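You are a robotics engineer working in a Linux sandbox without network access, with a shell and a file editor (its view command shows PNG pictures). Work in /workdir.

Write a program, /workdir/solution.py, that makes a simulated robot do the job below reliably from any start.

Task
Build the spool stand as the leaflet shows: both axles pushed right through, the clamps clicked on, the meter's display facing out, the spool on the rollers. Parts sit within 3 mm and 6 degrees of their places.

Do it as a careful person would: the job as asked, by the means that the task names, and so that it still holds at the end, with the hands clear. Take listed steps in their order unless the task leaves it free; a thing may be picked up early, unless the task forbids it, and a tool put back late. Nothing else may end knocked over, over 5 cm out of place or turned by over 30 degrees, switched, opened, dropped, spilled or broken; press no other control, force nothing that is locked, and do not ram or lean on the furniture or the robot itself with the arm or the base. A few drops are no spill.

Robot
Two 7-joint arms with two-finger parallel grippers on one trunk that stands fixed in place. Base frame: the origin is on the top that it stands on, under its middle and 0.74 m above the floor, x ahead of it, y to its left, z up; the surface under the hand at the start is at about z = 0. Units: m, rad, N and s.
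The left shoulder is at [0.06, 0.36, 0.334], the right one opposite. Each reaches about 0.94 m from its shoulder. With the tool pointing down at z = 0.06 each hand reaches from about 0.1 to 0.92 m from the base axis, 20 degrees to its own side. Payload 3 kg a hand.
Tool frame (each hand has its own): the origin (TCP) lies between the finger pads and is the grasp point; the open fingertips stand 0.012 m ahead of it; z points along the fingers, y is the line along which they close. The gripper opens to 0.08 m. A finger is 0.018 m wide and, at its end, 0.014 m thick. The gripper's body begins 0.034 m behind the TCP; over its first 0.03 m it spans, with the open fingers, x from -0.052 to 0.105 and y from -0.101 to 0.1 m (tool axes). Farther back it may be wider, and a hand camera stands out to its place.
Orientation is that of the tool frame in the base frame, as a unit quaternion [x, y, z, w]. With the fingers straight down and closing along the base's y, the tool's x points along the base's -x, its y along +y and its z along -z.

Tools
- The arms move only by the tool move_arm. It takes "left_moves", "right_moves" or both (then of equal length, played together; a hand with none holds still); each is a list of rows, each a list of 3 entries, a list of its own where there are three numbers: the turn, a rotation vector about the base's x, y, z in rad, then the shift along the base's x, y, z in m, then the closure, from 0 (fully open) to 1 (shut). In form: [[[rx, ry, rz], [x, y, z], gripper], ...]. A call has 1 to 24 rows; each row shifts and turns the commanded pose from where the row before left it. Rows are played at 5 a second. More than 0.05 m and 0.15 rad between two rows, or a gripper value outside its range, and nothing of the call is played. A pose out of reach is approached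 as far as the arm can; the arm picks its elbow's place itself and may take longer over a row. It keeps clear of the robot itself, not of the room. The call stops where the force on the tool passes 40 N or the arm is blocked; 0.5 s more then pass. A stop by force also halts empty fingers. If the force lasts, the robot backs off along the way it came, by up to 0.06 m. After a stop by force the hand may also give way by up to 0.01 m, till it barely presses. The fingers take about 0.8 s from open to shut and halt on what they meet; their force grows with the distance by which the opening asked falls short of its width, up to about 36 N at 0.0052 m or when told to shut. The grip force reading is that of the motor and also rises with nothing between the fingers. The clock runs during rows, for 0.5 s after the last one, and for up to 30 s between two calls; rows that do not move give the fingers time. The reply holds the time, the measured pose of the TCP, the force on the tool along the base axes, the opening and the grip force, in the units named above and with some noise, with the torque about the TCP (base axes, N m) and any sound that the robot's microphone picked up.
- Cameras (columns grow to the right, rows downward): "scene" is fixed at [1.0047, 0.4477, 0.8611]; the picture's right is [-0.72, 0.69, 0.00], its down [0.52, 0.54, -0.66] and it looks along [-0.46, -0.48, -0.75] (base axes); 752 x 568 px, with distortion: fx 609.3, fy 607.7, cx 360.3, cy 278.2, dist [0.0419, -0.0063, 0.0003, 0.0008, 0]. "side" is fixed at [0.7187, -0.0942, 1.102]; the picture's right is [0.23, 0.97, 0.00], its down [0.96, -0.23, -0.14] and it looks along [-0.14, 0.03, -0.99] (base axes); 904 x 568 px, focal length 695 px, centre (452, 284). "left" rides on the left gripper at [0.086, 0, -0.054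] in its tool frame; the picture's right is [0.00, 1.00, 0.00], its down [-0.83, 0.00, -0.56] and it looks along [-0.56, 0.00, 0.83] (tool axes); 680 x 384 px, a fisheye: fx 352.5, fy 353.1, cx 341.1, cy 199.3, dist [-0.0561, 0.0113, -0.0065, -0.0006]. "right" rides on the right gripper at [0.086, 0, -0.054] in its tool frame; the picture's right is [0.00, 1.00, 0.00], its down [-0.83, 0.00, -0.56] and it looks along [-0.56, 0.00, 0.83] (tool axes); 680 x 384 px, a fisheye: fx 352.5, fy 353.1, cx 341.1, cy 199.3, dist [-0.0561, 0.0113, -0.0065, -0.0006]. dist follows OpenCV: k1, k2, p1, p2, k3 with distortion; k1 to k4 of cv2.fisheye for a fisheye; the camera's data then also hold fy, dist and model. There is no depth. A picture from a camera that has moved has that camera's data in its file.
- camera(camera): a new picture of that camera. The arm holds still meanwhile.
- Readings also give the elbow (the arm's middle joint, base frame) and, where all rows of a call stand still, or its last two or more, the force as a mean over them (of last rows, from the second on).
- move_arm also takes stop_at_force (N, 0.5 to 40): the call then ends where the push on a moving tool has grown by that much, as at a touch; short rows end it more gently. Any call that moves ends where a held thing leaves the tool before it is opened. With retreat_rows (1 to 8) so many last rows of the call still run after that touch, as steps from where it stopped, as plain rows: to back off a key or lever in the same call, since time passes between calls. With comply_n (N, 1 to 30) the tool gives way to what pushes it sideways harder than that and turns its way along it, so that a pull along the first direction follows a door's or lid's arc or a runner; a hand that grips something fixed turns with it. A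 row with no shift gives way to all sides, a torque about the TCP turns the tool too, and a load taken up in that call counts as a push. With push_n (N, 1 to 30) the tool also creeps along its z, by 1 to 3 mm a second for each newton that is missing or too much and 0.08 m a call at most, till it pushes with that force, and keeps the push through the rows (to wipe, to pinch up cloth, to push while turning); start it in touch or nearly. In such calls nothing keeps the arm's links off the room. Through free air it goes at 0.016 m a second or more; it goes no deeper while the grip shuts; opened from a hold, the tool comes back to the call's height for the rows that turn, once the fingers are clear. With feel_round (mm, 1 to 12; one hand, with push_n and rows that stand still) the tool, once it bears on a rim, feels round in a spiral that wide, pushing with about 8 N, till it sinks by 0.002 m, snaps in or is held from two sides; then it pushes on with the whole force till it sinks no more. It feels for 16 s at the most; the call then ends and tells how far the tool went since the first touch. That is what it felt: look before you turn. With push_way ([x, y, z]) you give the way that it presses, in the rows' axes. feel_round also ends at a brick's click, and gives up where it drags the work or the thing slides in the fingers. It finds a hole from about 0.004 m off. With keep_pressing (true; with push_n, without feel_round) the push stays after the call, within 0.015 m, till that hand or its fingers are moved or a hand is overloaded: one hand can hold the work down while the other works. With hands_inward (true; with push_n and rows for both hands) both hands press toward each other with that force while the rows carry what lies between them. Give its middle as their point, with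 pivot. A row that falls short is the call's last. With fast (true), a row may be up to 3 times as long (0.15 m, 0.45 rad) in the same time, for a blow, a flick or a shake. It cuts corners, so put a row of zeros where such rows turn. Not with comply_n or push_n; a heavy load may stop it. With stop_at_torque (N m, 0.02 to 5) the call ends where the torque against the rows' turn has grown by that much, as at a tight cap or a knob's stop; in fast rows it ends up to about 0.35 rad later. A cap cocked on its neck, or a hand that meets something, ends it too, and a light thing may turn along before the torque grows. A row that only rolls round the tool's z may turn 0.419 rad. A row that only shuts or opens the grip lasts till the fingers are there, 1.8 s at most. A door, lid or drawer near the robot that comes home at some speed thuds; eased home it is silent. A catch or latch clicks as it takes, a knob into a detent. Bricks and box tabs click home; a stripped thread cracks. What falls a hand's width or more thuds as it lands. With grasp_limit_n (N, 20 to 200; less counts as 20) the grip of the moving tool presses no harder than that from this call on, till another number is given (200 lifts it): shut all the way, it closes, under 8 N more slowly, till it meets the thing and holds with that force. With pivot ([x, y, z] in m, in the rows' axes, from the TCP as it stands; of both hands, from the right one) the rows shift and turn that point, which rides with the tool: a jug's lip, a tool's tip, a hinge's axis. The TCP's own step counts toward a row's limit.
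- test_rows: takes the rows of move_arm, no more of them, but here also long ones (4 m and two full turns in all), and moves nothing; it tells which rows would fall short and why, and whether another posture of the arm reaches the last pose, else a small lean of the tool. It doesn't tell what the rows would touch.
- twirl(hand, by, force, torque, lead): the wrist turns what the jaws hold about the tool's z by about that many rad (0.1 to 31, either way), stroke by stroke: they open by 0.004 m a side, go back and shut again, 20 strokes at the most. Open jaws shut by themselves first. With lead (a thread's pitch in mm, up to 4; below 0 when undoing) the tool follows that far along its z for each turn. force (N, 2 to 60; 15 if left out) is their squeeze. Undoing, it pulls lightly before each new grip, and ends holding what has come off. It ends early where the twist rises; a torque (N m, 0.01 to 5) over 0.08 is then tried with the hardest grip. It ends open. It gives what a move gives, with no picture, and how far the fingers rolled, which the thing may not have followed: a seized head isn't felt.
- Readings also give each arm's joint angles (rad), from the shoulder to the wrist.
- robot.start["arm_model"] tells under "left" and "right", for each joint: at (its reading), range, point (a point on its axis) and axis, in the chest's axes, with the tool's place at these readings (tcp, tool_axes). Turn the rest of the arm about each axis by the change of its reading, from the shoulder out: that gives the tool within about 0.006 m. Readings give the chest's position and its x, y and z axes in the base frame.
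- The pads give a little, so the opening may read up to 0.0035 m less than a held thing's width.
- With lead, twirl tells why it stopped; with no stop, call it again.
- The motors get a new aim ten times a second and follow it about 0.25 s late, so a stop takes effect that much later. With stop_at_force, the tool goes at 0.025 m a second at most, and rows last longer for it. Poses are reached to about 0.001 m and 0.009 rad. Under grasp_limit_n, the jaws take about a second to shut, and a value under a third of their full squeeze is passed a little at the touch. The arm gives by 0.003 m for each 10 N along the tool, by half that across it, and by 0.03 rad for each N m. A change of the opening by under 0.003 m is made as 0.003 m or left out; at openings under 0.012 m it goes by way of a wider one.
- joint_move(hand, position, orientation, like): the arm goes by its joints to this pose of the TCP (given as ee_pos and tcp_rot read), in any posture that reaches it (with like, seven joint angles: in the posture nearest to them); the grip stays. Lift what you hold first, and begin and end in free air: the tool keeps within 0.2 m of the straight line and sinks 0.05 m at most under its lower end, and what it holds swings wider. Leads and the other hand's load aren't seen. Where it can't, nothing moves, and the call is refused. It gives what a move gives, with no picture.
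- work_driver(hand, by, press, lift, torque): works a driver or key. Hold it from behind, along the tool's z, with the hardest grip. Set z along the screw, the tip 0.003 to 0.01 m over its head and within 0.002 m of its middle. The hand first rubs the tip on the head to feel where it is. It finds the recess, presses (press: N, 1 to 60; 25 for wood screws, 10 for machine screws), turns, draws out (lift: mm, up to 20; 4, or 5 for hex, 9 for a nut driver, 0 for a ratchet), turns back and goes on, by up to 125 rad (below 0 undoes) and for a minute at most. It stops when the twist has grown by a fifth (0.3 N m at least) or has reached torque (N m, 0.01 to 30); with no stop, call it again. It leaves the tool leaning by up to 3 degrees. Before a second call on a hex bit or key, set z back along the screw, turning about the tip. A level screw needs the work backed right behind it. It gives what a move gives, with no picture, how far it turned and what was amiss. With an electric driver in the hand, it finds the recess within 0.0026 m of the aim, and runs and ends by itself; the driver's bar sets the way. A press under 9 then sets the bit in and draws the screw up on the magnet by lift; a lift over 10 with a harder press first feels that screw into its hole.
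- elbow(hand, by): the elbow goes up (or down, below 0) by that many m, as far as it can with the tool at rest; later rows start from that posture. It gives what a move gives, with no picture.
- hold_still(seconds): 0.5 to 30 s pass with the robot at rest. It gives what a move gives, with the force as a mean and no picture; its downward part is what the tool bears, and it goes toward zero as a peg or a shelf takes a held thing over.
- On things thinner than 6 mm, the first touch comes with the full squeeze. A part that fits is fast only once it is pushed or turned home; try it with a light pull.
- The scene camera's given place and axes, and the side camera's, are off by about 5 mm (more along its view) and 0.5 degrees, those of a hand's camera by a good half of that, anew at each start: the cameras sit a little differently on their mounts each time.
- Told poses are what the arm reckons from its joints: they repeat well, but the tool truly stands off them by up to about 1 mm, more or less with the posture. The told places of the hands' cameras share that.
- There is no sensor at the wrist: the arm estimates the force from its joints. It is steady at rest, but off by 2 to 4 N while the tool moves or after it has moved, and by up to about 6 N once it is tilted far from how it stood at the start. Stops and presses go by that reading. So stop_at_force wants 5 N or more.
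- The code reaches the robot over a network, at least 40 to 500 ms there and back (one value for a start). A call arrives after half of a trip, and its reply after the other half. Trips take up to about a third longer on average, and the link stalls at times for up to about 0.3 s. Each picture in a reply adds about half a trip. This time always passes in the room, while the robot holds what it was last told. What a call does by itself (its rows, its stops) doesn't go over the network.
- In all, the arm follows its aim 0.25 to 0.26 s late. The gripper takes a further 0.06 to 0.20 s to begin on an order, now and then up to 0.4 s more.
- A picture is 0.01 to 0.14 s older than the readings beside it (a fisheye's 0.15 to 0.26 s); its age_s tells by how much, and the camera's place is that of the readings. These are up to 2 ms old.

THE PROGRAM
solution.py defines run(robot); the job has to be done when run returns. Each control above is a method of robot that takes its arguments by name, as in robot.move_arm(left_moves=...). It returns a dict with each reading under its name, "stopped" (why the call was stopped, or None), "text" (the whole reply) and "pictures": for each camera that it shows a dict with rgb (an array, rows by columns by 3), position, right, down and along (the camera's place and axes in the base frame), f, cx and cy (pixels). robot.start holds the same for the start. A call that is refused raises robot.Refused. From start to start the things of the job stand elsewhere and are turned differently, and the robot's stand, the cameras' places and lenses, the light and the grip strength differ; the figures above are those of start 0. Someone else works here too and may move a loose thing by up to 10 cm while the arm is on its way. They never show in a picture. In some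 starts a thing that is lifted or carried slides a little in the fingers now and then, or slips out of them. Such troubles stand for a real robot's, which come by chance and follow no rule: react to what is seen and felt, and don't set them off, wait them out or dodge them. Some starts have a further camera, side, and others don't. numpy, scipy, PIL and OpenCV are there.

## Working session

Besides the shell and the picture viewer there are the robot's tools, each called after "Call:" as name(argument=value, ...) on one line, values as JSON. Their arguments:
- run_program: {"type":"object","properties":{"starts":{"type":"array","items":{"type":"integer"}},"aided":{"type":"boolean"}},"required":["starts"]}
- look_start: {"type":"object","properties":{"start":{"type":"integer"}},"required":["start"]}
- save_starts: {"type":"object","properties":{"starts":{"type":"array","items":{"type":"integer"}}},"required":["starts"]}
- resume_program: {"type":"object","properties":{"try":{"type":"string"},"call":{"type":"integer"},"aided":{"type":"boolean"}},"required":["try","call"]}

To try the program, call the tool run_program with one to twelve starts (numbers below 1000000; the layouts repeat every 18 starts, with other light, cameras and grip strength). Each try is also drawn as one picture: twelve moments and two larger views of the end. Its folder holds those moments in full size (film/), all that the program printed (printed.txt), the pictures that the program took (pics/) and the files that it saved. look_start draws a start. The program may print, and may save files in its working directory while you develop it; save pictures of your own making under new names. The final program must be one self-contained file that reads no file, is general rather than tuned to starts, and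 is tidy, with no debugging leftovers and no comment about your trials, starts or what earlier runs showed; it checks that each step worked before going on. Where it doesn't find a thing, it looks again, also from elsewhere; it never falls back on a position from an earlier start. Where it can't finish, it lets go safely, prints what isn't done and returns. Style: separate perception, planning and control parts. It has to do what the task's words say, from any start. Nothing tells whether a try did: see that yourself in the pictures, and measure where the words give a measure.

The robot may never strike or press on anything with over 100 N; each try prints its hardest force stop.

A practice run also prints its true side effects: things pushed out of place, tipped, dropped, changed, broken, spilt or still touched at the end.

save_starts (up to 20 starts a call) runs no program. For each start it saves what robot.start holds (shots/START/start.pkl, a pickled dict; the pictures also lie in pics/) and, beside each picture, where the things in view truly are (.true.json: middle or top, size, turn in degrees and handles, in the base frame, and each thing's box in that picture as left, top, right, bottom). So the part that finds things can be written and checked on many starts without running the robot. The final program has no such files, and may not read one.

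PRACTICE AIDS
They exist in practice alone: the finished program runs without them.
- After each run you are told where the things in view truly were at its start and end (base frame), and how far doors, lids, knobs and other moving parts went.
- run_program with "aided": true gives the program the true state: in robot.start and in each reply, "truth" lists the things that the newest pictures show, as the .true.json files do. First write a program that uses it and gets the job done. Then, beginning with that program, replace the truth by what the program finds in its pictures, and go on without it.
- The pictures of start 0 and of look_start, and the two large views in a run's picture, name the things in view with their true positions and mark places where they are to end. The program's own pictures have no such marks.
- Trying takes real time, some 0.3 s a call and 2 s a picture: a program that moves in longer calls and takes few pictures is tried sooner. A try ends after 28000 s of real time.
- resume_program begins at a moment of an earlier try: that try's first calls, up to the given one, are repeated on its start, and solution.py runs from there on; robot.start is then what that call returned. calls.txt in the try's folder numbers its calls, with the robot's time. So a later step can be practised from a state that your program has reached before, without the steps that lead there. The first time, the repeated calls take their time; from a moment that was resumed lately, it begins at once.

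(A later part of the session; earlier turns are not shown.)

```bash
cd /workdir && cat src/20_kit.py src/70_planning.py
```

```text
# ---------------------------------------------------------------------------------------------
# The kit, the bench and the hand
# ---------------------------------------------------------------------------------------------

@dataclass
class Grip:
    """Where a part may be pinched: a spot (mm), the closing axis, the width there, how far the TCP may stay
    behind the spot, how little the grip is liked, and the room that the open jaws leave on each side."""
    spot: tuple
    axis: np.ndarray
    width: float
    backs: tuple
    cost: float = 0.0
    room: float = 9.0


@dataclass(eq=False)
class Kind:
    """A kind of part, whose frame is parallel to the base's when it is seated.

    It can lie with any of `rests` up, looks and fits the same under the rotations `alike`, and is
    looked for by the colours in `tells`, or else by the first of its colours.
    """
    name: str
    shape: Shape
    rests: list
    alike: list
    grips: list = ()
    tells: tuple = ()

    @property
    def round(self):
        return len(self.alike) > 2

    @cached_property
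    def mark(self):
        """The piece of it that it is looked for by."""
        return Shape(**{colour: self.shape.by_colour[colour] for colour in self.tells or self.shape.colours[:1]})


def turns(axis, count):
    return [turn(axis * 2 * np.pi * k / count) for k in range(count)]


def both_ends(rotations):
    return [rotation @ flip for rotation in rotations for flip in turns(Z, 2)]


def cheek_solids():
    solids = [box(-60, 60, -6, 6, 0, 20), box(-12.7, 12.7, -6, 6, 20, 23)]
    for s in SIGNS:
        solids += [box(s * 12.7, s * 28.4, -6, 6, 20, 37), box(s * 51.6, s * 60, -6, 6, 20, 37),
                   box(s * 28.4, s * 51.6, -4.4, 4.4, 20, 23)]
        for side in SIGNS:
            solids += [box(s * x0, s * x1, side * 4.4, side * 6, 20, top)
                       for x0, x1, top in ((28.4, 34.5, 37), (34.5, 45.5, 28), (45.5, 51.6, 37))]
    return solids


def base_solids():
    solids = [box(-97.5, 97.5, -57.6, 57.6, 0.8, 9.4), *tray(0, 0, 15.3, 19.3, 2.1, 10, 17.8),
              *tray(83, 0, 8.1, 25.1, 2.2, 10, 18.5), *tray(-85, 0, 7, 7, 2.2, 10, 26.9)]
    for side in SIGNS:
        solids += tray(0, side * 36, 61.2, 7.2, 2, 10, 22.5)
        for x in (-40, 40):
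            solids += [box(x + x0, x + x1, side * 11, side * 17, 10, top)
                       for x0, x1, top in ((-15.7, -12.65, 47), (-12.65, 12.65, 31.7), (12.65, 15.7, 47))]
    return solids


BASE = Kind("base", Shape(3.0, grey=base_solids()), [Z], [np.eye(3)])
CARTRIDGE = Kind(
    "cartridge", Shape(orange=[box(-13.9, 13.9, -17.9, 17.9, 0, 25.3)], grey=[box(-14, 14, -18, 18, 25.3, 28)]),
    [Z, X, Y, -Z], turns(Z, 2),
    [Grip((0, 0, 20), Y, 36, (7, 3)), Grip((0, 0, 14), Z, 28, (0, 6), 2),
     *(Grip((0, 0, z), axis, width, (0, 7), 2) for z in (4, 14) for axis, width in ((X, 28), (Y, 36)))],
    ("orange", "grey"))
CHEEK = Kind(
    "cheek", Shape(blue=cheek_solids()), [Z, Y, -Z], turns(Z, 2),
    [*(Grip((x, 0, 29), Y, 12, (8,)) for x in (-40, 40)), *(Grip((x, 0, 12), Y, 12, (0, 8), 3) for x in (-40, 0, 40)),
     *(Grip((x, 0, 18.5), Z, 37, (0, 8, 11), 2) for x in (-54, -21, 21, 54)), Grip((0, 0, 11.5), Z, 23, (8, 11), 2, 5)])
BEARING = Kind(
    "bearing", Shape(1.2, steel=[cylinder(1, 11, -3.42, 3.42), cylinder(1, 5.8, -3.6, 3.6)],
                     red=[cylinder(1, 8.8, -3.51, 3.51)]),
    [Z, Y], both_ends(turns(Y, 24)),
    [Grip((0, 0, 0), Y, 7, (13.5,)), *(Grip((0, 0, 0), r @ X, 22, (4, 9.5, 11.2), 3) for r in turns(Y, 12)[:6])],
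    ("steel", "red"))
ROLLER = Kind(
    "roller", Shape(dark=[cylinder(1, 12, -26, 26), *(cylinder(1, 16, s * 26, s * 29) for s in SIGNS)]),
    [Z, Y], both_ends(turns(Y, 24)),
    [Grip((0, 0, 0), r @ X, 24, (4,)) for r in turns(Y, 24)[:12]] + [Grip((0, 0, 0), Y, 58, (0, 8), 3)])
AXLE = Kind(
    "axle", Shape(steel=[cylinder(1, 4.0, -46, 42), cylinder(1, 2.8, -51, -46)],
                  red=[cylinder(1, 9, 42.6, 57.4), cylinder(1, 8.4, 42, 58)]),
    [Z, Z + 0.056 * Y], turns(Y, 24),
    [Grip((0, 53.5, 0), r @ X, 18, (3, 5)) for r in turns(Y, 24)[:12]] + [Grip((0, 10, 0), X, 7.6, (3, 7), 3)],
    ("red",))
CLAMP = Kind(
    "clamp", Shape(yellow=[box(-60, 60, -6, 6, 20, 28), box(-27, 27, -6, 6, 12, 20), box(-12, 12, -6, 6, 0, 12),
                           *(box(s * 54, s * 60, -6, 6, 12, 20) for s in SIGNS)]),
    [Z, Y, -Z], turns(Z, 2),
    [Grip((0, 0, 22), Y, 12, (4,)), Grip((0, 0, 6), Y, 12, (0, 7), 3),
     Grip((0, 0, 14), Z, 28, (0, 7.5), 2), *(Grip((x, 0, 24), Z, 8, (0, 7.5), 2) for x in (-40, 40))])
GUIDE = Kind(
    "guide", Shape(green=[box(-6, 6, -6, 6, 0, 68), cylinder(0, 12, -6, 6, (0, 0, 68))]),
    [Z, X, Y + 0.088 * Z], turns(Z, 2),
    [Grip((0, 0, 68), X, 12, (3,)), Grip((0, 0, 68), Y, 24, (3, 7.5), 1),
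     *(Grip((0, 0, z), axis, 12, (0, 7.5), 2) for z in (20, 44) for axis in (X, Y))])
DISPLAY = box(5.5, 7, -20.4, 20.4, 11, 30.3)
METER = Kind(
    "meter", Shape(dark=[box(-7, 6, -24, 24, 0, 32)], display=[DISPLAY]),
    [Z, X, -X, -Z, Y], [np.eye(3)],
    [Grip((0, 0, 22), X, 14, (4,)), Grip((0, 0, 22), Y, 48, (4,), 1), *(Grip((0, 0, z), Y, 48, (6.5, 11), 2) for z in (3, 17)),
     *(Grip((0, y, 16), Z, 32, (0, 6.5), 1) for y in (-10, 0, 10)),
     *(Grip((0, y, 22), X, 14, (4,), 1) for y in (-14, 14))])
SPOOL = Kind(
    "spool", Shape(3.0, 26, purple=[cylinder(1, 62, -19.5, 19.5)], grey=[cylinder(1, 70, s * 19.5, s * 22) for s in SIGNS]),
    [Z, Y], both_ends(turns(Y, 24)), [Grip((0, 0, 0), Y, 44, (50,), room=13), Grip((48, 0, 0), X, 44, (19,), 6)],
    ("purple", "grey"))
KINDS = (SPOOL, BASE, CHEEK, CLAMP, GUIDE, AXLE, CARTRIDGE, ROLLER, METER, BEARING)


@dataclass(eq=False)
class Step:
    """A step of the leaflet: a part's place in the base's frame (mm) and how it goes in.

    It goes in along `way` at `pace` mm a row, and is guided over the last `depth` mm. It is let go `drop` mm
    short of its place, or up to `slack` mm earlier if it meets a force of `touch` N; one that has to bear on a stop
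    is pushed up to `beyond` mm further, and one that `clicks` is pressed home. `follows` marks the axes along which
    the place moves with the cheeks, which have play in their slots. It is best checked from the sides in `shows_from`.
    """
    kind: Kind
    place: tuple
    depth: float
    drop: float = 0.5
    follows: tuple = (0, 0, 0)
    way: tuple = (0, 0, -1)
    clicks: bool = False
    pace: float = 2.0
    touch: float = 8.0
    slack: float = 3.2
    beyond: float = 0.0
    shows_from: tuple = ()

    @property
    def rise(self):
        """How far over its place the part is held to be seen together with the stand."""
        return (min(self.depth, 28) + 12) * MM


STEPS = [
    Step(CARTRIDGE, (0, 0, 10), 7.5, shows_from=(X, -X)),
    *(Step(CHEEK, (0, y, 10), 12.8) for y in (36, -36)),
    *(Step(BEARING, (x, y, 44), 14, 3.5, (1, 1, 0), slack=4) for y in (36, -36) for x in (-40, 40)),
    *(Step(ROLLER, (x, 0, 43.4), 28, 2, (0, 1, 0)) for x in (-40, 40)),
    *(Step(AXLE, (x, 0, 43.6), 93, 0.3, (1, 1, 0), (0, -1, 0), pace=1.5, touch=5, slack=2, beyond=2) for x in (-40, 40)),
    *(Step(CLAMP, (0, y, 35.6), 11.5, 2.5, (1, 1, 0), clicks=True) for y in (36.8, -36.8)),
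    Step(GUIDE, (-85, 0, 10), 16.6),
    Step(METER, (83, 0, 10), 8.5, shows_from=(X,)),
    Step(SPOOL, (0, 0, 115), 10, slack=2.5),
]

# The leaflet lies on a wedge and leans back by 30 degrees; it is found by the figure at its lower right.
SHEET = Shape(10.0, anything=[box(-3, 0, -210, 210, 0, 297)])
LEAFLET = Shape(10.0, anything=[box(-back, 0, -211, 211, low, 297) for back, low in ((25, 0), (65, 25), (128, 55))])
FIGURE = Kind("leaflet", Shape(purple=[box(-1, 0, 90, 163, 32, 56)], grey=[box(-1, 0, 50, 203, 0, 7)],
                               yellow=[box(-1, 0, 90, 163, z, z + 8) for z in (19, 61)]),
              [X + 1.732 * Z], [np.eye(3)])

# The kit board, its label, the wall at the end of the bench with its bins, and the bench's top, in the board's frame.
BOARD = Shape(8.0, anything=[box(-160, 160, -440, 440, 0, 8)])
BOARD_TOP = 8 * MM
LABEL = Shape(10.0, steel=[box(128, 156, -425, -295, 7, 8)])
WALL = Shape(40.0, anything=[box(-700, 90, -760, -605, 0, 1000), box(-700, -90, -605, -510, 398, 530)])
BENCH = Shape(100.0, anything=[box(-300, 204, -595, 590, -30, 0)])


def forks(ys, inner, seat, top):
    """Forks that a rod lies in."""
    return [box(x0, x1, y - 2.5, y + 2.5, 8, z) for y in ys
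            for x0, x1, z in ((-inner - 3, -inner, top), (-inner, inner, seat), (inner, inner + 3, top))]


# The board's cradles: the kind that they hold, their shape, and the places (mm) of the parts in them.
CRADLES = [(kind, Shape(board=solids), make_pose(np.array(place) * MM)) for kind, solids, places in (
    (CHEEK, tray(0, 0, 61.5, 7.2, 2, 8, 18), [(70, y, 8) for y in (-395, -333)]),
    (CLAMP, tray(0, 0, 13, 7.2, 2, 8, 18), [(-85, y, 8) for y in (-395, -333)]),
    (BEARING, tray(0, 0, 12, 4.3, 2, 8, 18), [(x, y, 19) for x in (40, 110) for y in (-255, -195)]),
    (ROLLER, forks((-14, 14), 12.6, 14, 25), [(x, -225, 26) for x in (-120, -50)]),
    (AXLE, forks((-28, 30), 4.5, 17, 23.5), [(x, 228, 21) for x in (55, 115)]),
    (GUIDE, tray(0, 0, 7, 7, 2, 8, 22), [(-60, -125, 8)]),
    (SPOOL, tray(0, 0, 32, 24, 3, 8, 21), [(-70, 330, 80)])) for place in places]

# The robot's post and the columns of its arms, in the base frame.
TRUNK = Shape(20.0, anything=[cylinder(2, 48, 0, 170), cylinder(2, 25, 0, 350, (-25, 0, 0)), *(
    cylinder(2, radius, 0, top, (60, s * 360, 0)) for s in SIGNS for radius, top in ((98, 150), (75, 400)))])

# The tool's frame: fingers down, the hand camera's place, and the way in which it sees best.
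DOWN = np.diag([-1.0, 1.0, -1.0])
CAMERA = np.array([86, 0, -54]) * MM
SIGHT = turn(-27 * DEG * Y) @ Z
WIDEST = 80
PADS = Shape(1.0, dark=[box(-8.5, 8.7, s * 40, s * 49.3, -5.5, 9.5) for s in SIGNS])
BETWEEN_PADS = Shape(anything=[box(-10, 10, -42, 42, -8, 11)])
HAND_BODY = Shape(4.0, anything=[
    box(-24, 24, -101, 101, -44, -34), box(-33, 33, -103, 103, -100, -44), box(-53, -30, -22, 22, -90, -42),
    box(68, 111, -24, 24, -94, -43), box(30, 75, -18, 18, -104, -60), cylinder(2, 52, -230, -100)])


@lru_cache(maxsize=None)
def fingers_shape(opening):
    """The fingers in the tool's frame, with the jaws so many mm apart."""
    return Shape(4.0, anything=[box(-half, half, s * opening / 2, s * (opening / 2 + out), z0, z1) for s in SIGNS
                                for half, out, z0, z1 in ((9, 14.2, -6, 12), (9.5, 20, -15, -6), (10.5, 26.5, -36, -15))])


@lru_cache(maxsize=None)
def hand_shape(opening):
    return Shape(4.0, anything=fingers_shape(opening).by_colour["anything"] + HAND_BODY.by_colour["anything"])


# ---------------------------------------------------------------------------------------------
# Planning: routes, viewpoints and grasps
# ---------------------------------------------------------------------------------------------

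def tilt(pose):
    """The angle between the fingers and straight down."""
    return float(np.arccos(np.clip(-pose[2, 2], -1, 1)))


def backed(pose, by):
    """The tool's pose drawn back along its fingers."""
    return moved(pose, -by * pose[:3, 2])


def cheapest(options, extra, most=3000):
    """Of (cost, option) pairs, the option that costs least with its extra cost, which is slow to find."""
    best, least = None, np.inf
    for cost, option in sorted(options, key=lambda pair: pair[0])[:most]:
        if cost < least and cost + (more := extra(option)) < least:
            best, least = option, cost + more
    return best


def keep_off_wall(arm, poses, postures, wall):
    """Shifts those of some poses away from the wall in which the arm or the hand would come too close to it."""
    for _ in range(3):
        postures, reached = arm.chain.solve(poses, postures[:, 2])
        hand = [min(body.gap([wall], 0.02) for body in arm.bodies(pose)) - 0.011 for pose in poses]
        gaps = np.minimum(arm.chain.gaps(postures, [wall]) * reached, hand)
        if gaps.min() > -MM:
            return
        poses[:, :3, 3] += np.outer(np.maximum(-gaps, 0), wall.pose[:3, 1])


def keep_over(arm, poses, obstacles, floor):
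    """Lifts the poses of a route as far as is needed to pass over obstacles and to stay over a floor."""
    rises = np.zeros(len(poses))
    for k, pose in enumerate(poses):
        while True:
            bodies = arm.bodies(moved(pose, rises[k] * Z))
            if min(body.corners[:, 2].min() for body in bodies) > floor and clearance(bodies, obstacles, 0.02) > 0.011:
                break
            rises[k] += 0.008
            if pose[2, 3] + rises[k] > 0.5:
                raise Trouble("there is no free way for the hand")
    heights = poses[:, 2, 3] + rises
    heights = np.max([np.r_[heights[0], heights[:-1]], heights, np.r_[heights[1:], heights[-1]]], axis=0)
    if rises.any():
        poses[:, 2, 3] = np.minimum(np.maximum.accumulate(heights), np.maximum.accumulate(heights[::-1])[::-1])


def plan_route(arm, goal, posture, obstacles, floor):
    """Poses that take the tool to a goal, as straight and as low over a floor as is safe."""
    count = 2 + int(max(distance(arm.aim, goal) / 0.025, np.abs(posture - arm.joints).max() / 0.12))
    shares = np.linspace(0, 1, count)[:, None]
    postures = arm.joints + shares * (posture - arm.joints)
    poses = arm.chain.forward(postures)[2]
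    poses[:, :3, 3] = arm.aim[:3, 3] + shares * (goal - arm.aim)[:3, 3]
    poses[0], poses[-1] = arm.aim, goal
    wall = next(body for body in obstacles if body.shape is WALL)
    keep_off_wall(arm, poses, postures, wall)
    keep_over(arm, poses, [body for body in obstacles if body.shape not in (WALL, TRUNK)], floor)
    keep_off_wall(arm, poses, postures, wall)
    return [*poses, goal]


def view_pose(target, far, rotation):
    """The tool's pose with which its camera looks at a point from so far away."""
    return make_pose(target - rotation @ (CAMERA + far * SIGHT), rotation)


def plan_view(arms, target, far, obstacles, unlike=(), sides=(), lowest=0.0):
    """An arm and a pose to look at a point, if possible from one of some sides and unlike some earlier pictures."""
    rotations = [yaw @ turn(lean * DEG * Y) @ DOWN for yaw in turns(Z, 12) for lean in (-15, 5, 25, 45)]
    poses = np.array([view_pose(target, far, rotation) for rotation in rotations])
    sights = poses[:, :3, :3] @ SIGHT
    costs = sum((8 * np.maximum(sights @ unit(target - picture.eye) - 0.7, 0) for picture in unlike), 3 * (1 + sights[:, 2]))
    costs = costs + 6 * np.min([1 + sights @ side for side in (sides if len(sides) else [0 * Z])], axis=0)
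    options = []
    for arm in arms:
        postures, strains = arm.chain.postures(poses, obstacles)
        efforts = costs + strains + 0.15 * np.abs(postures - arm.joints).sum(1) + 0.1 * (1 + poses[:, 0, 0])
        options += [(effort, (arm, pose)) for effort, pose in zip(efforts, poses) if np.isfinite(effort) and pose[2, 3] > lowest]
    screens = [body for body in obstacles if body.gap_to_points(target[None], MM) > 0]

    def blocked(view):
        arm, pose = view
        eye = carry(pose, CAMERA)
        if clearance(arm.bodies(pose), obstacles, 0.03) < 0.02:
            return np.inf
        return 8 * any(body.hides(eye, (target + 0.03 * unit(eye - target))[None]) for body in screens)

    view = cheapest(options, blocked)
    if not view:
        raise Trouble("there is no place to look from")
    return view


@dataclass(eq=False)
class Grasp:
    """The tool's pose in a part's frame, with its grip and with how little it is liked."""
    pose: np.ndarray
    grip: Grip
    cost: float = 0.0

    def as_measured(self, part, tool):
        """The grasp that a tool really has on a part, which the pads keep centred and square."""
        change = invert(part.pose @ self.pose) @ tool
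        rotation = turn(turn_between(np.eye(4), change) * Y)
        return Grasp(self.pose @ make_pose(change[:3, 3] * (1, 0, 1), rotation), self.grip)


@lru_cache(maxsize=None)
def grasps_of(kind):
    """All grasps on a kind of part; those that hold its bulk out of the camera's sight cost more."""
    grasps = []
    for grip in kind.grips:
        for sign, spin, back in itertools.product(SIGNS, turns(Y, 24), grip.backs):
            pose = make_pose(np.array(grip.spot) * MM, turn(swing(Y, sign * grip.axis)) @ spin)
            unseen = max(0.0, -carry(invert(pose), kind.shape.middle)[0] - 15 * MM)
            grasps.append(Grasp(backed(pose, back * MM), grip, grip.cost + 0.3 * grip.backs.index(back) + 100 * unseen))
    return grasps


class Site:
    """A part's pose among obstacles, and the shifts by which it is brought there or taken away.

    With a `twist`, the hand comes so far askew about the vertical, and its jaws turn the part as they shut.
    """

    def __init__(self, body, alike, shifts, obstacles, twist=0.0):
        self.body, self.alike, self.shifts, self.obstacles, self.twist = body, alike, shifts, obstacles, twist
        self.rooms = {}

    def room(self, tool, grip):
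        """The room (mm) that open jaws can leave on each side of the part, and a cost for how tight it all is."""
        key = (tool.round(4) + 0.0).tobytes(), grip.width
        if key not in self.rooms:
            self.rooms[key] = self._room(tool, grip)
        return self.rooms[key]

    def _room(self, tool, grip):
        def keep(hands, obstacles, margin):
            return all(clearance([hand], obstacles, margin * MM) >= margin * MM for hand in hands)

        closed = [Body(hand_shape(int(grip.width)), moved(tool, shift)) for shift in self.shifts]
        if keep(closed, self.obstacles, -1):
            slant = ((grip.width + 18 * abs(np.sin(self.twist))) / np.cos(self.twist) - grip.width) / 2
            for room, margin, cost in ((grip.room, 2.5, 0), (5, 1.5, 0.3), (3, 0.2, 1.5), (3, -1, 5)):
                room += slant
                opened = (Body(hand_shape(opening_for(grip.width, room)), backed(tool, by)) for by in (0, 0.015, 0.04))
                if keep(opened, [self.body, *self.obstacles], margin):
                    return room, cost + sum(1.5 * (not keep(closed, self.obstacles, gap)) for gap in (0.5, 2))
        return 0, np.inf

    def reaches(self, arms, grasps):
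        """The ways in which the arms can reach grasps on the part, as upright as its like poses allow."""
        poses = np.array([self.body.pose @ make_pose(rotation=alike) for alike in self.alike])
        tools = poses @ np.array([grasp.pose for grasp in grasps])[:, None]
        tools[..., :3, :3] = turn(self.twist * Z) @ tools[..., :3, :3]
        downs = -tools[..., 2, 2]
        which, like = np.nonzero((downs > np.cos(64 * DEG)) & (downs > downs.max(1, keepdims=True) - 0.04))
        tools, reaches = tools[which, like], []
        _, first, same = np.unique(tools.round(4).reshape(-1, 16) + 0.0, True, True, axis=0)
        for arm in arms if len(tools) else ():
            postures, strains = arm.chain.postures(tools[first], self.obstacles)
            costs = (strains + 0.05 * np.abs(postures - arm.joints).sum(1))[same.ravel()]
            reaches += [Reach(arm, grasps[k], tool, cost + 3 * tilt(tool) ** 2 + 4 * abs(self.twist), self)
                        for k, tool, cost in zip(which, tools, costs) if np.isfinite(cost)]
        return reaches


def opening_for(width, room):
    return int(min(width + 2 * room, WIDEST))


@dataclass(eq=False)
class Reach:
    """An arm's tool at a grasp on a part."""
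    arm: "Arm"
    grasp: Grasp
    tool: np.ndarray
    cost: float
    site: Site

    @property
    def opening(self):
        return opening_for(self.grasp.grip.width, self.site.room(self.tool, self.grasp.grip)[0])

    @property
    def tightness(self):
        return self.site.room(self.tool, self.grasp.grip)[1] if self.site else 0.0


def pick_reaches(arms, part, scene, *ignored):
    """The ways to pick a part up, askew if there is no room otherwise; those like one that has missed it cost more."""
    reaches, obstacles = [], scene.obstacles(part, *ignored)
    for twist in np.array([0, -25, 25, -50, 50]) * DEG:
        reaches += Site(part, [np.eye(3)], [scene.way_out(part)], obstacles, twist).reaches(arms, grasps_of(part.kind))
        if twist >= 0 and len(part.missed) < 2 and (best := easiest(reaches)) and best.tightness < 5:
            break
    for reach, missed in itertools.product(reaches, part.missed):
        reach.cost += 2 * np.exp(-distance(reach.tool, missed) / 0.012 - angle(reach.tool, missed) / 3)
    return reaches


def in_the_way(arms, part, scene):
    """A loose part that keeps the hands from picking up another one, or None."""
    others = [other for other in scene.parts if not other.step and other not in (part, scene.base)]
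    others = sorted(others, key=lambda other: np.linalg.norm(other.middle - part.middle))[:3]
    return next((other for other in others if easiest(pick_reaches(arms, part, scene, other))), None)


def seat_site(part, step, scene):
    seat = scene.seat(step)
    out = -seat[:3, :3] @ step.way * MM
    return Site(Body(part.shape, moved(seat, out * step.drop)), part.kind.alike,
                [out * step.depth / 2, out * step.depth, step.rise * Z], scene.obstacles(part))


def seat_reaches(arms, part, step, scene):
    """The ways in which the arms can seat a part; those that give the camera a flat view of the stand cost more."""
    reaches = seat_site(part, step, scene).reaches(arms, grasps_of(part.kind))
    for reach in reaches:
        reach.cost += 6 * max(0.0, np.cos(32 * DEG) + reach.tool[2, :3] @ SIGHT)
    return [reach for reach in reaches if np.isfinite(reach.tightness)]


def easiest(reaches):
    """The reach that costs least among those that have room, or None."""
    return cheapest([(reach.grasp.cost + reach.cost, reach) for reach in reaches], lambda reach: reach.tightness)


def plan_direct(picks, seats):
    """A reach to pick a part up with, with which the same hand can also seat it."""
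    seats_by_grasp = {}
    for seat in seats:
        seats_by_grasp.setdefault((seat.arm, seat.grasp), []).append(seat)
    options = [(pick.grasp.cost + pick.cost + seat.cost, (pick, seat))
               for pick in picks for seat in seats_by_grasp.get((pick.arm, pick.grasp), ())]
    pair = cheapest(options, lambda pair: np.inf if np.isinf(pair[0].tightness) else sum(r.tightness for r in pair))
    return pair and pair[0]


def plan_seat(arm, step, scene):
    """The reach with which a hand can seat the part that it holds; once over the place, it keeps to its choice."""
    reaches = seat_site(arm.load, step, scene).reaches([arm], [arm.grasp])
    for reach in reaches:
        reach.cost -= 3 * (distance(reach.tool, arm.pose) < 0.06 and angle(reach.tool, arm.pose) < 5 * DEG)
    return easiest(reaches)


def free_spots(part, scene, count):
    """Places on the board, well apart, with room round them and near a part but not where it was put before."""
    spots = carry(scene.board, flat_grid(np.linspace(-0.08, 0.08, 5), np.linspace(-0.36, 0.36, 37), 0.015).reshape(-1, 3))
    free = np.min([body.shape.distance(carry(invert(body.pose), spots)) for body in scene.bodies(part)], axis=0)
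    costs = 1.2 * np.linalg.norm(spots - part.middle, axis=1) - 40 * np.minimum(free, part.shape.radius + 0.05)
    costs += sum(np.linalg.norm(spots - rest, axis=1) < 0.05 for rest in part.rests)
    for _ in range(count):
        spot = spots[costs.argmin()]
        yield costs.min(), spot
        costs[np.linalg.norm(spots - spot, axis=1) < 0.05] = np.inf


def plan_rest(arm, part, grasp, scene, seats=None):
    """The reach with which a hand can put a part down on the board; if given, so that it can be taken to some seats."""
    obstacles, options = scene.obstacles(part), []
    for (cost, spot), fall in itertools.product(free_spots(part, scene, 4), (1, 5, 15)):
        for pose in resting_poses(part.kind, spot, BOARD_TOP, part.kind.rests):
            site = Site(Body(part.shape, moved(pose, fall * MM * Z)), part.kind.alike, [0.02 * Z], obstacles)
            reaches = site.reaches([arm], [grasp])
            if reaches and site.body.gap(scene.bodies(part), 8 * MM) >= 8 * MM:
                landed = Site(Body(part.shape, pose), part.kind.alike, [0.02 * Z], obstacles)
                options += [(cost + fall + reach.cost, (reach, landed)) for reach in reaches]

    def hindrance(option):
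        reach, landed = option
        if seats is not None and np.isfinite(reach.tightness):
            arms, grasps = (list(dict.fromkeys(column)) for column in zip(*((s.arm, s.grasp) for s in seats)))
            if not plan_direct(landed.reaches(arms, grasps), seats):
                return np.inf
        return reach.tightness

    option = cheapest(options, hindrance, 150) if seats is None or seats else None
    return option and option[0]


def plan_by_board(picks, seats, part, scene):
    """A reach to pick a part up with, to put it down again in a way in which it can be taken to its seat."""
    def stands(pick):
        return min((alike @ pick.grasp.pose[:3, 2])[2] for alike in part.kind.alike) < -0.6

    picks = sorted(filter(stands, picks), key=lambda pick: pick.grasp.cost + pick.cost)
    picks = itertools.islice((pick for pick in picks if pick.tightness < 2), 4)
    return next((pick for pick in picks if plan_rest(pick.arm, part, pick.grasp, scene, seats)), None)


@lru_cache(maxsize=None)
def hands_fit(offset, first_width, second_width):
    """Whether two hands, one at an offset from the other, can pass a part; only their fingers may come close."""
    hands = (np.eye(4), first_width), (np.reshape(offset, (4, 4)), second_width)
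    for by, margin in ((0.0, 1.5 * MM), (0.012, 1.5 * MM), (0.04, 8 * MM)):
        for (still, held), (moving, width) in (hands, hands[::-1]):
            coming = Body(hand_shape(opening_for(width, 6)), backed(moving, by))
            if Body(hand_shape(int(held)), still).gap([coming], margin) < margin:
                return False
    return Body(HAND_BODY, np.eye(4)).gap([Body(HAND_BODY, hands[1][0])], 8 * MM) >= 8 * MM


def plan_meeting(giver, giving, taker, taking, shape, scene):
    """The pose, low over a free piece of the board, in which a part can be handed over; None if there is none."""
    left, right = (grasp.pose[:3, 2] for grasp in (giving, taking)[::1 if giver.side == "left" else -1])
    upright = turn(swing(unit(right - left), Y))
    obstacles = scene.obstacles()
    spots = carry(scene.board, [(0.02, y, z) for y in (-0.22, -0.14, 0, 0.14, 0.22) for z in (0.12, 0.16, 0.21)])
    risks = [15 * spot[2] + sum(3 if part is scene.base else 0.4 for part in scene.parts if not part.held
                                and part.gap_to_points(spot[None] * (1, 1, 0), 1) < 0.05) for spot in spots]
    rotations = [turn(yaw * DEG * Z) @ roll @ upright for yaw in (-30, 0, 30) for roll in turns(Y, 12)]
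    poses = np.array([make_pose(spot - r @ shape.middle, r) for spot in spots for r in rotations])
    costs = np.repeat(risks, len(rotations))
    hands = [(arm, backed(grasp.pose, by)) for arm, grasp in ((giver, giving), (taker, taking)) for by in (0, 0.12)]
    for arm, tool in hands:
        tools = poses @ tool
        worth = np.isfinite(costs) & (tools[:, 2, 2] < 0.15)
        costs[~worth] = np.inf
        if worth.any():
            costs[worth] += arm.chain.postures(tools[worth], obstacles)[1]

    def blocked(pose):
        bodies = [Body(hand_shape(WIDEST), pose @ tool) for _, tool in hands]
        return np.inf if clearance([Body(shape, pose), *bodies], obstacles, 0.02) < 0.02 else 0

    return cheapest([pair for pair in zip(costs, poses) if np.isfinite(pair[0])], blocked, 150)


def plan_handover(picks, seats, shape, scene):
    """A reach to pick a part up with, one of the other arm to seat it with, and the pose to pass it in; or None."""
    def fitting(reaches):
        best = {}
        for reach in sorted(reaches, key=lambda reach: reach.grasp.cost + reach.cost):
            if (reach.arm, reach.grasp) not in best and np.isfinite(reach.tightness):
                best[reach.arm, reach.grasp] = reach
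        return [(reach.grasp.cost + reach.cost + reach.tightness, reach) for reach in best.values()]

    options = []
    for (first, pick), (second, seat) in itertools.product(fitting(picks), fitting(seats)):
        offset = invert(pick.grasp.pose) @ seat.grasp.pose
        if pick.arm is not seat.arm and offset[2, 2] < 0.3:
            cost = first + second + abs(offset[2, 2] + 0.5) - 20 * np.linalg.norm(offset[:3, 3])
            options.append((cost, tuple(offset.round(5).flat), pick, seat))
    fits = ((pick, seat) for _, offset, pick, seat in sorted(options, key=lambda option: option[0])
            if hands_fit(offset, pick.grasp.grip.width, seat.grasp.grip.width))
    for pick, seat in itertools.islice(fits, 12):
        meeting = plan_meeting(pick.arm, pick.grasp, seat.arm, seat.grasp, shape, scene)
        if meeting is not None:
            return pick, seat, meeting
    return None
```

```bash
cd /workdir && export OMP_NUM_THREADS=1 && cat dev/t_pick.py; sed -n 1,200p dev/load.py | cut -c1-200
```

```text
"""t_pick.py N [kinds] : how often a part dropped along its way can be picked up at all"""
import sys; sys.path.insert(0,'/workdir/dev')
from t_plan import *
def drops(name,N,seed=0):
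    rng=np.random.default_rng(seed); k=FIRST[name]
    job,_=job_at(RUN,ends[k-1] if k else [n[0] for n in notes if n[1]=='state'][0]); step=STEPS[k]; s=job.scene; kind=KIND[name]
    for a in job.arms: a.load=None
    part=min(s.loose(kind),key=lambda p:distance(p.pose,s.seat(step))); part.held=False; a,b=part.middle,s.seat(step)[:3,3]
    for up in kind.rests[:3]:
        n=0
        while n<N:
            xy=(a+rng.random()**1.5*(b-a))[:2]+rng.normal(0,0.025,2); yaw=rng.uniform(0,6.28) if rng.random()<.5 else rng.normal(0,.3)
            R=turn(yaw*Z)@turn(swing(unit(up),Z)); bd=Body(kind.shape,make_pose(np.r_[xy,0]-R@kind.shape.middle,R))
            part.pose=squared(kind,moved(bd.pose,(BOARD_TOP-bd.corners[:,2].min())*Z),s.board)
            if part.gap(s.bodies(part),0.01)<0.3*MM: continue
            n+=1; yield job,s,part,step,up
if __name__=='__main__':
    for name in sys.argv[2:] or FIRST:
        res={}
        for job,s,part,step,up in drops(name,int(sys.argv[1])):
            r=easiest(pick_reaches(job.arms,part,s))
            res.setdefault(tuple(up.round(1).tolist()),[]).append((r and r.tightness,(part.middle[:2]*1000).round().astype(int).tolist()))
        for up,rs in res.items(): print(name,up,'none %d tight %d of %d'%(sum(r[0] is None for r in rs),sum((r[0] or 0)>=5 for r in rs),len(rs)),[r[1] for r in rs if r[0] is None][:5],flush=True)
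"""exec all src files into a namespace: from load import *"""
import glob, pickle, sys, time, json
sys.path.insert(0,'/workdir/dev')
for _f in sorted(glob.glob('/workdir/src/*.py')): exec(compile(open(_f).read(),_f,'exec'),globals())
from PIL import Image, ImageDraw
np.set_printoptions(precision=2,suppress=True,linewidth=200)
def start(n): return pickle.load(open(f'/workdir/shots/{n}/start.pkl','rb'))
STARTS=[*range(20),21,24,34,1000,5003,77777]
def sheet(ims,cols,path='/tmp/s.png',labels=None):
    h=max(i.shape[0] for i in ims); w=max(i.shape[1] for i in ims); rows=(len(ims)+cols-1)//cols
    o=Image.new('RGB',(w*cols,h*rows)); d=ImageDraw.Draw(o)
    for k,i in enumerate(ims):
        o.paste(Image.fromarray(np.ascontiguousarray(i.astype(np.uint8))),((k%cols)*w,(k//cols)*h))
        d.text(((k%cols)*w+3,(k//cols)*h+3),str(labels[k]) if labels else str(k),fill=(255,0,255))
    o.save(path)
def overlay(pic,bodies,others=(),centre=None,w=680,h=384,z=1.0,gam=0.75):
    u0=pic.size/2 if centre is None else (pic.project(np.array(centre)) if len(centre)==3 else np.array(centre))
    M=np.array([[z,0,w/2-u0[0]*z],[0,z,h/2-u0[1]*z]])
    im=cv2.warpAffine(pic.rgb,M,(w,h),flags=cv2.INTER_CUBIC); im=(255*(np.clip(im,0,255)/255)**gam).astype(np.uint8)
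    for b in bodies:
        px,_,_=visible_edges(pic,b,[o for o in (*others,*bodies) if o is not b],np.eye(4),5000)
        for q in (px-u0)*z+[w/2,h/2]:
            if z>1.5: cv2.circle(im,(int(round(q[0])),int(round(q[1]))),1,(255,0,0),-1)
            elif 0<=q[0]<w-1 and 0<=q[1]<h-1: im[int(round(q[1])),int(round(q[0]))]=(255,0,0)
    return im
def tool_pose(r,side): return make_pose(r[side+'_ee_pos'],Rotation.from_quat(r[side+'_tcp_rot']).as_matrix())
def six(p): return np.r_[p[:3,3]*1000,Rotation.from_matrix(p[:3,:3]).as_rotvec(degrees=True)]
KIND={'cheek':CHEEK,'bearing':BEARING,'roller':ROLLER,'axle':AXLE,'cartridge':CARTRIDGE,'meter':METER,'guide':GUIDE,'spool':SPOOL,'clamp':CLAMP,'base':BASE}
def truth_things(n):
    T={}
    for f in glob.glob(f'/workdir/shots/{n}/pics/*.true.json'):
        for t in json.load(open(f))['things']: T[(t['name'],tuple(t['centre']))]=t
    return list(T.values())
def unpack(r):
    r=dict(r); r['pictures']={k:dict(v,rgb=cv2.imdecode(v['rgb'],-1)) for k,v in r['pictures'].items()}; return r
@lru_cache(maxsize=2)
def runlog(name):
    d=(glob.glob(f'/workdir/runs/{name}')+glob.glob(f'/workdir/runs/{name}_*'))[0]; return pickle.load(open(d+'/log.pkl','rb'))
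class Replay:
    """plays a recorded run back, call by call"""
    class Refused(Exception): pass
    def __init__(s,name): s.log,s.notes=runlog(name); s.start=unpack(s.log[0][2]); s.i=0
    def __getattr__(s,n):
        def f(**k):
            s.i+=1
            if s.i>=len(s.log): raise EOFError('end of log')
            if s.log[s.i][0]!=n: raise EOFError(f'call {s.i}: {n} vs {s.log[s.i][0]}')
            return unpack(s.log[s.i][2])
        return f
def log_truth(log,upto=None):
    T={}
    for c in log[:upto]:
        t=c[2].get('truth') or []
        if isinstance(t,dict): t=[x for v in t.values() for x in (v['things'] if isinstance(v,dict) else v)]
        for x in t: T[(x['name'],tuple(np.round(x.get('centre',x.get('top')),3)))]=x
    return list(T.values())
NAMES={'side cheek':'cheek','red bearing':'bearing','flanged roller':'roller','knobbed axle':'axle','desiccant cartridge':'cartridge','humidity meter':'meter','filament guide':'guide','sample spool':'
def kind_of(t):
    for k in ('cheek','bearing','roller','axle','cartridge','meter','guide','spool','clamp'):
        if NAMES.get(t['name'])==k: return k
    return 'base' if 'base' in t['name'] else None
def compare(scene,T,verbose=False):
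    out=[]; used=set()
    for t in T:
        k=kind_of(t)
        if not k: continue
        c=np.array(t.get('centre',t.get('top')))
        ps=[p for p in scene.parts if p.kind.name==k]
        if not ps: out.append(f'MISSING {k}'); continue
        p=min(ps,key=lambda p:np.linalg.norm(p.middle-c)); e=(p.middle-c)*1000
        if np.linalg.norm(e)>12: out.append(f'MISSING {k}@{c}'); continue
        used.add(p)
        if verbose or np.linalg.norm(e)>3: out.append(f'{k} {np.round(e,1)}')
    for p in scene.parts:
        if p not in used and p.kind is not BASE: out.append(f'EXTRA {p.kind.name}@{np.round(p.middle,3)}')
    return out
def survey_pics(name):
    R=Replay(name); job=Job(R)
    shots={a:[(R.start['pictures'][a.side],a.pose)] for a in job.arms}; last={}
    for m,k,r in R.log[1:]:
        if m=='move_arm': last=r
        elif k.get('camera') in('left','right'):
            a=job.arms[k['camera']=='right']; shots[a].append((unpack(r)['pictures'][a.side],tool_pose(last,a.side)))
            if sum(map(len,shots.values()))==10: break
    pics=[]
    for a in job.arms:
        a.mount=find_mount(shots[a]); pics+=[Picture(d,a.mount,[Body(fingers_shape(80),t)]) for d,t in shots[a][1:]]
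    return R,job,pics,shots
PALETTE=np.uint8([(150,110,80),(240,220,170),(90,50,20),(0,0,0),(210,210,210),(80,80,80),(40,80,220),(150,50,200),(230,20,20),(255,140,0),(30,200,60),(255,240,0),(150,255,200)])
def job_at(run,i,robot=None):
    """the Job as it stood at the last state note at or before call i"""
    global find_board
    R=Replay(run); n=[n for n in R.notes if n[1]=='state' and n[0]<=i][-1]; st=n[5]
    keep,find_board=find_board,lambda p:st['board']; job=Job(R); find_board=keep; R.i=n[0]; s=job.scene
    s.board=st['board']; s.leaflet=[Body(LEAFLET,p) for p in st['leaflet']]
    for a,p in zip(job.arms,st.get('parked',(0,0))): a.parked=p
    s.parts=[Part(KIND[k].shape,p,KIND[k],None if sp is None else STEPS[sp],h,d) for k,p,sp,h,d in st['parts']]
    for a,(r,aim,op,m,ld,g) in zip(job.arms,st['arms']):
        a.reply,a.aim,a.opening,a.mount=r,aim,op,m
        if ld is not None: a.load=s.parts[ld]; a.grasp=Grasp(g[0],a.load.kind.grips[g[1]])
    return job,STEPS[n[4]]
```

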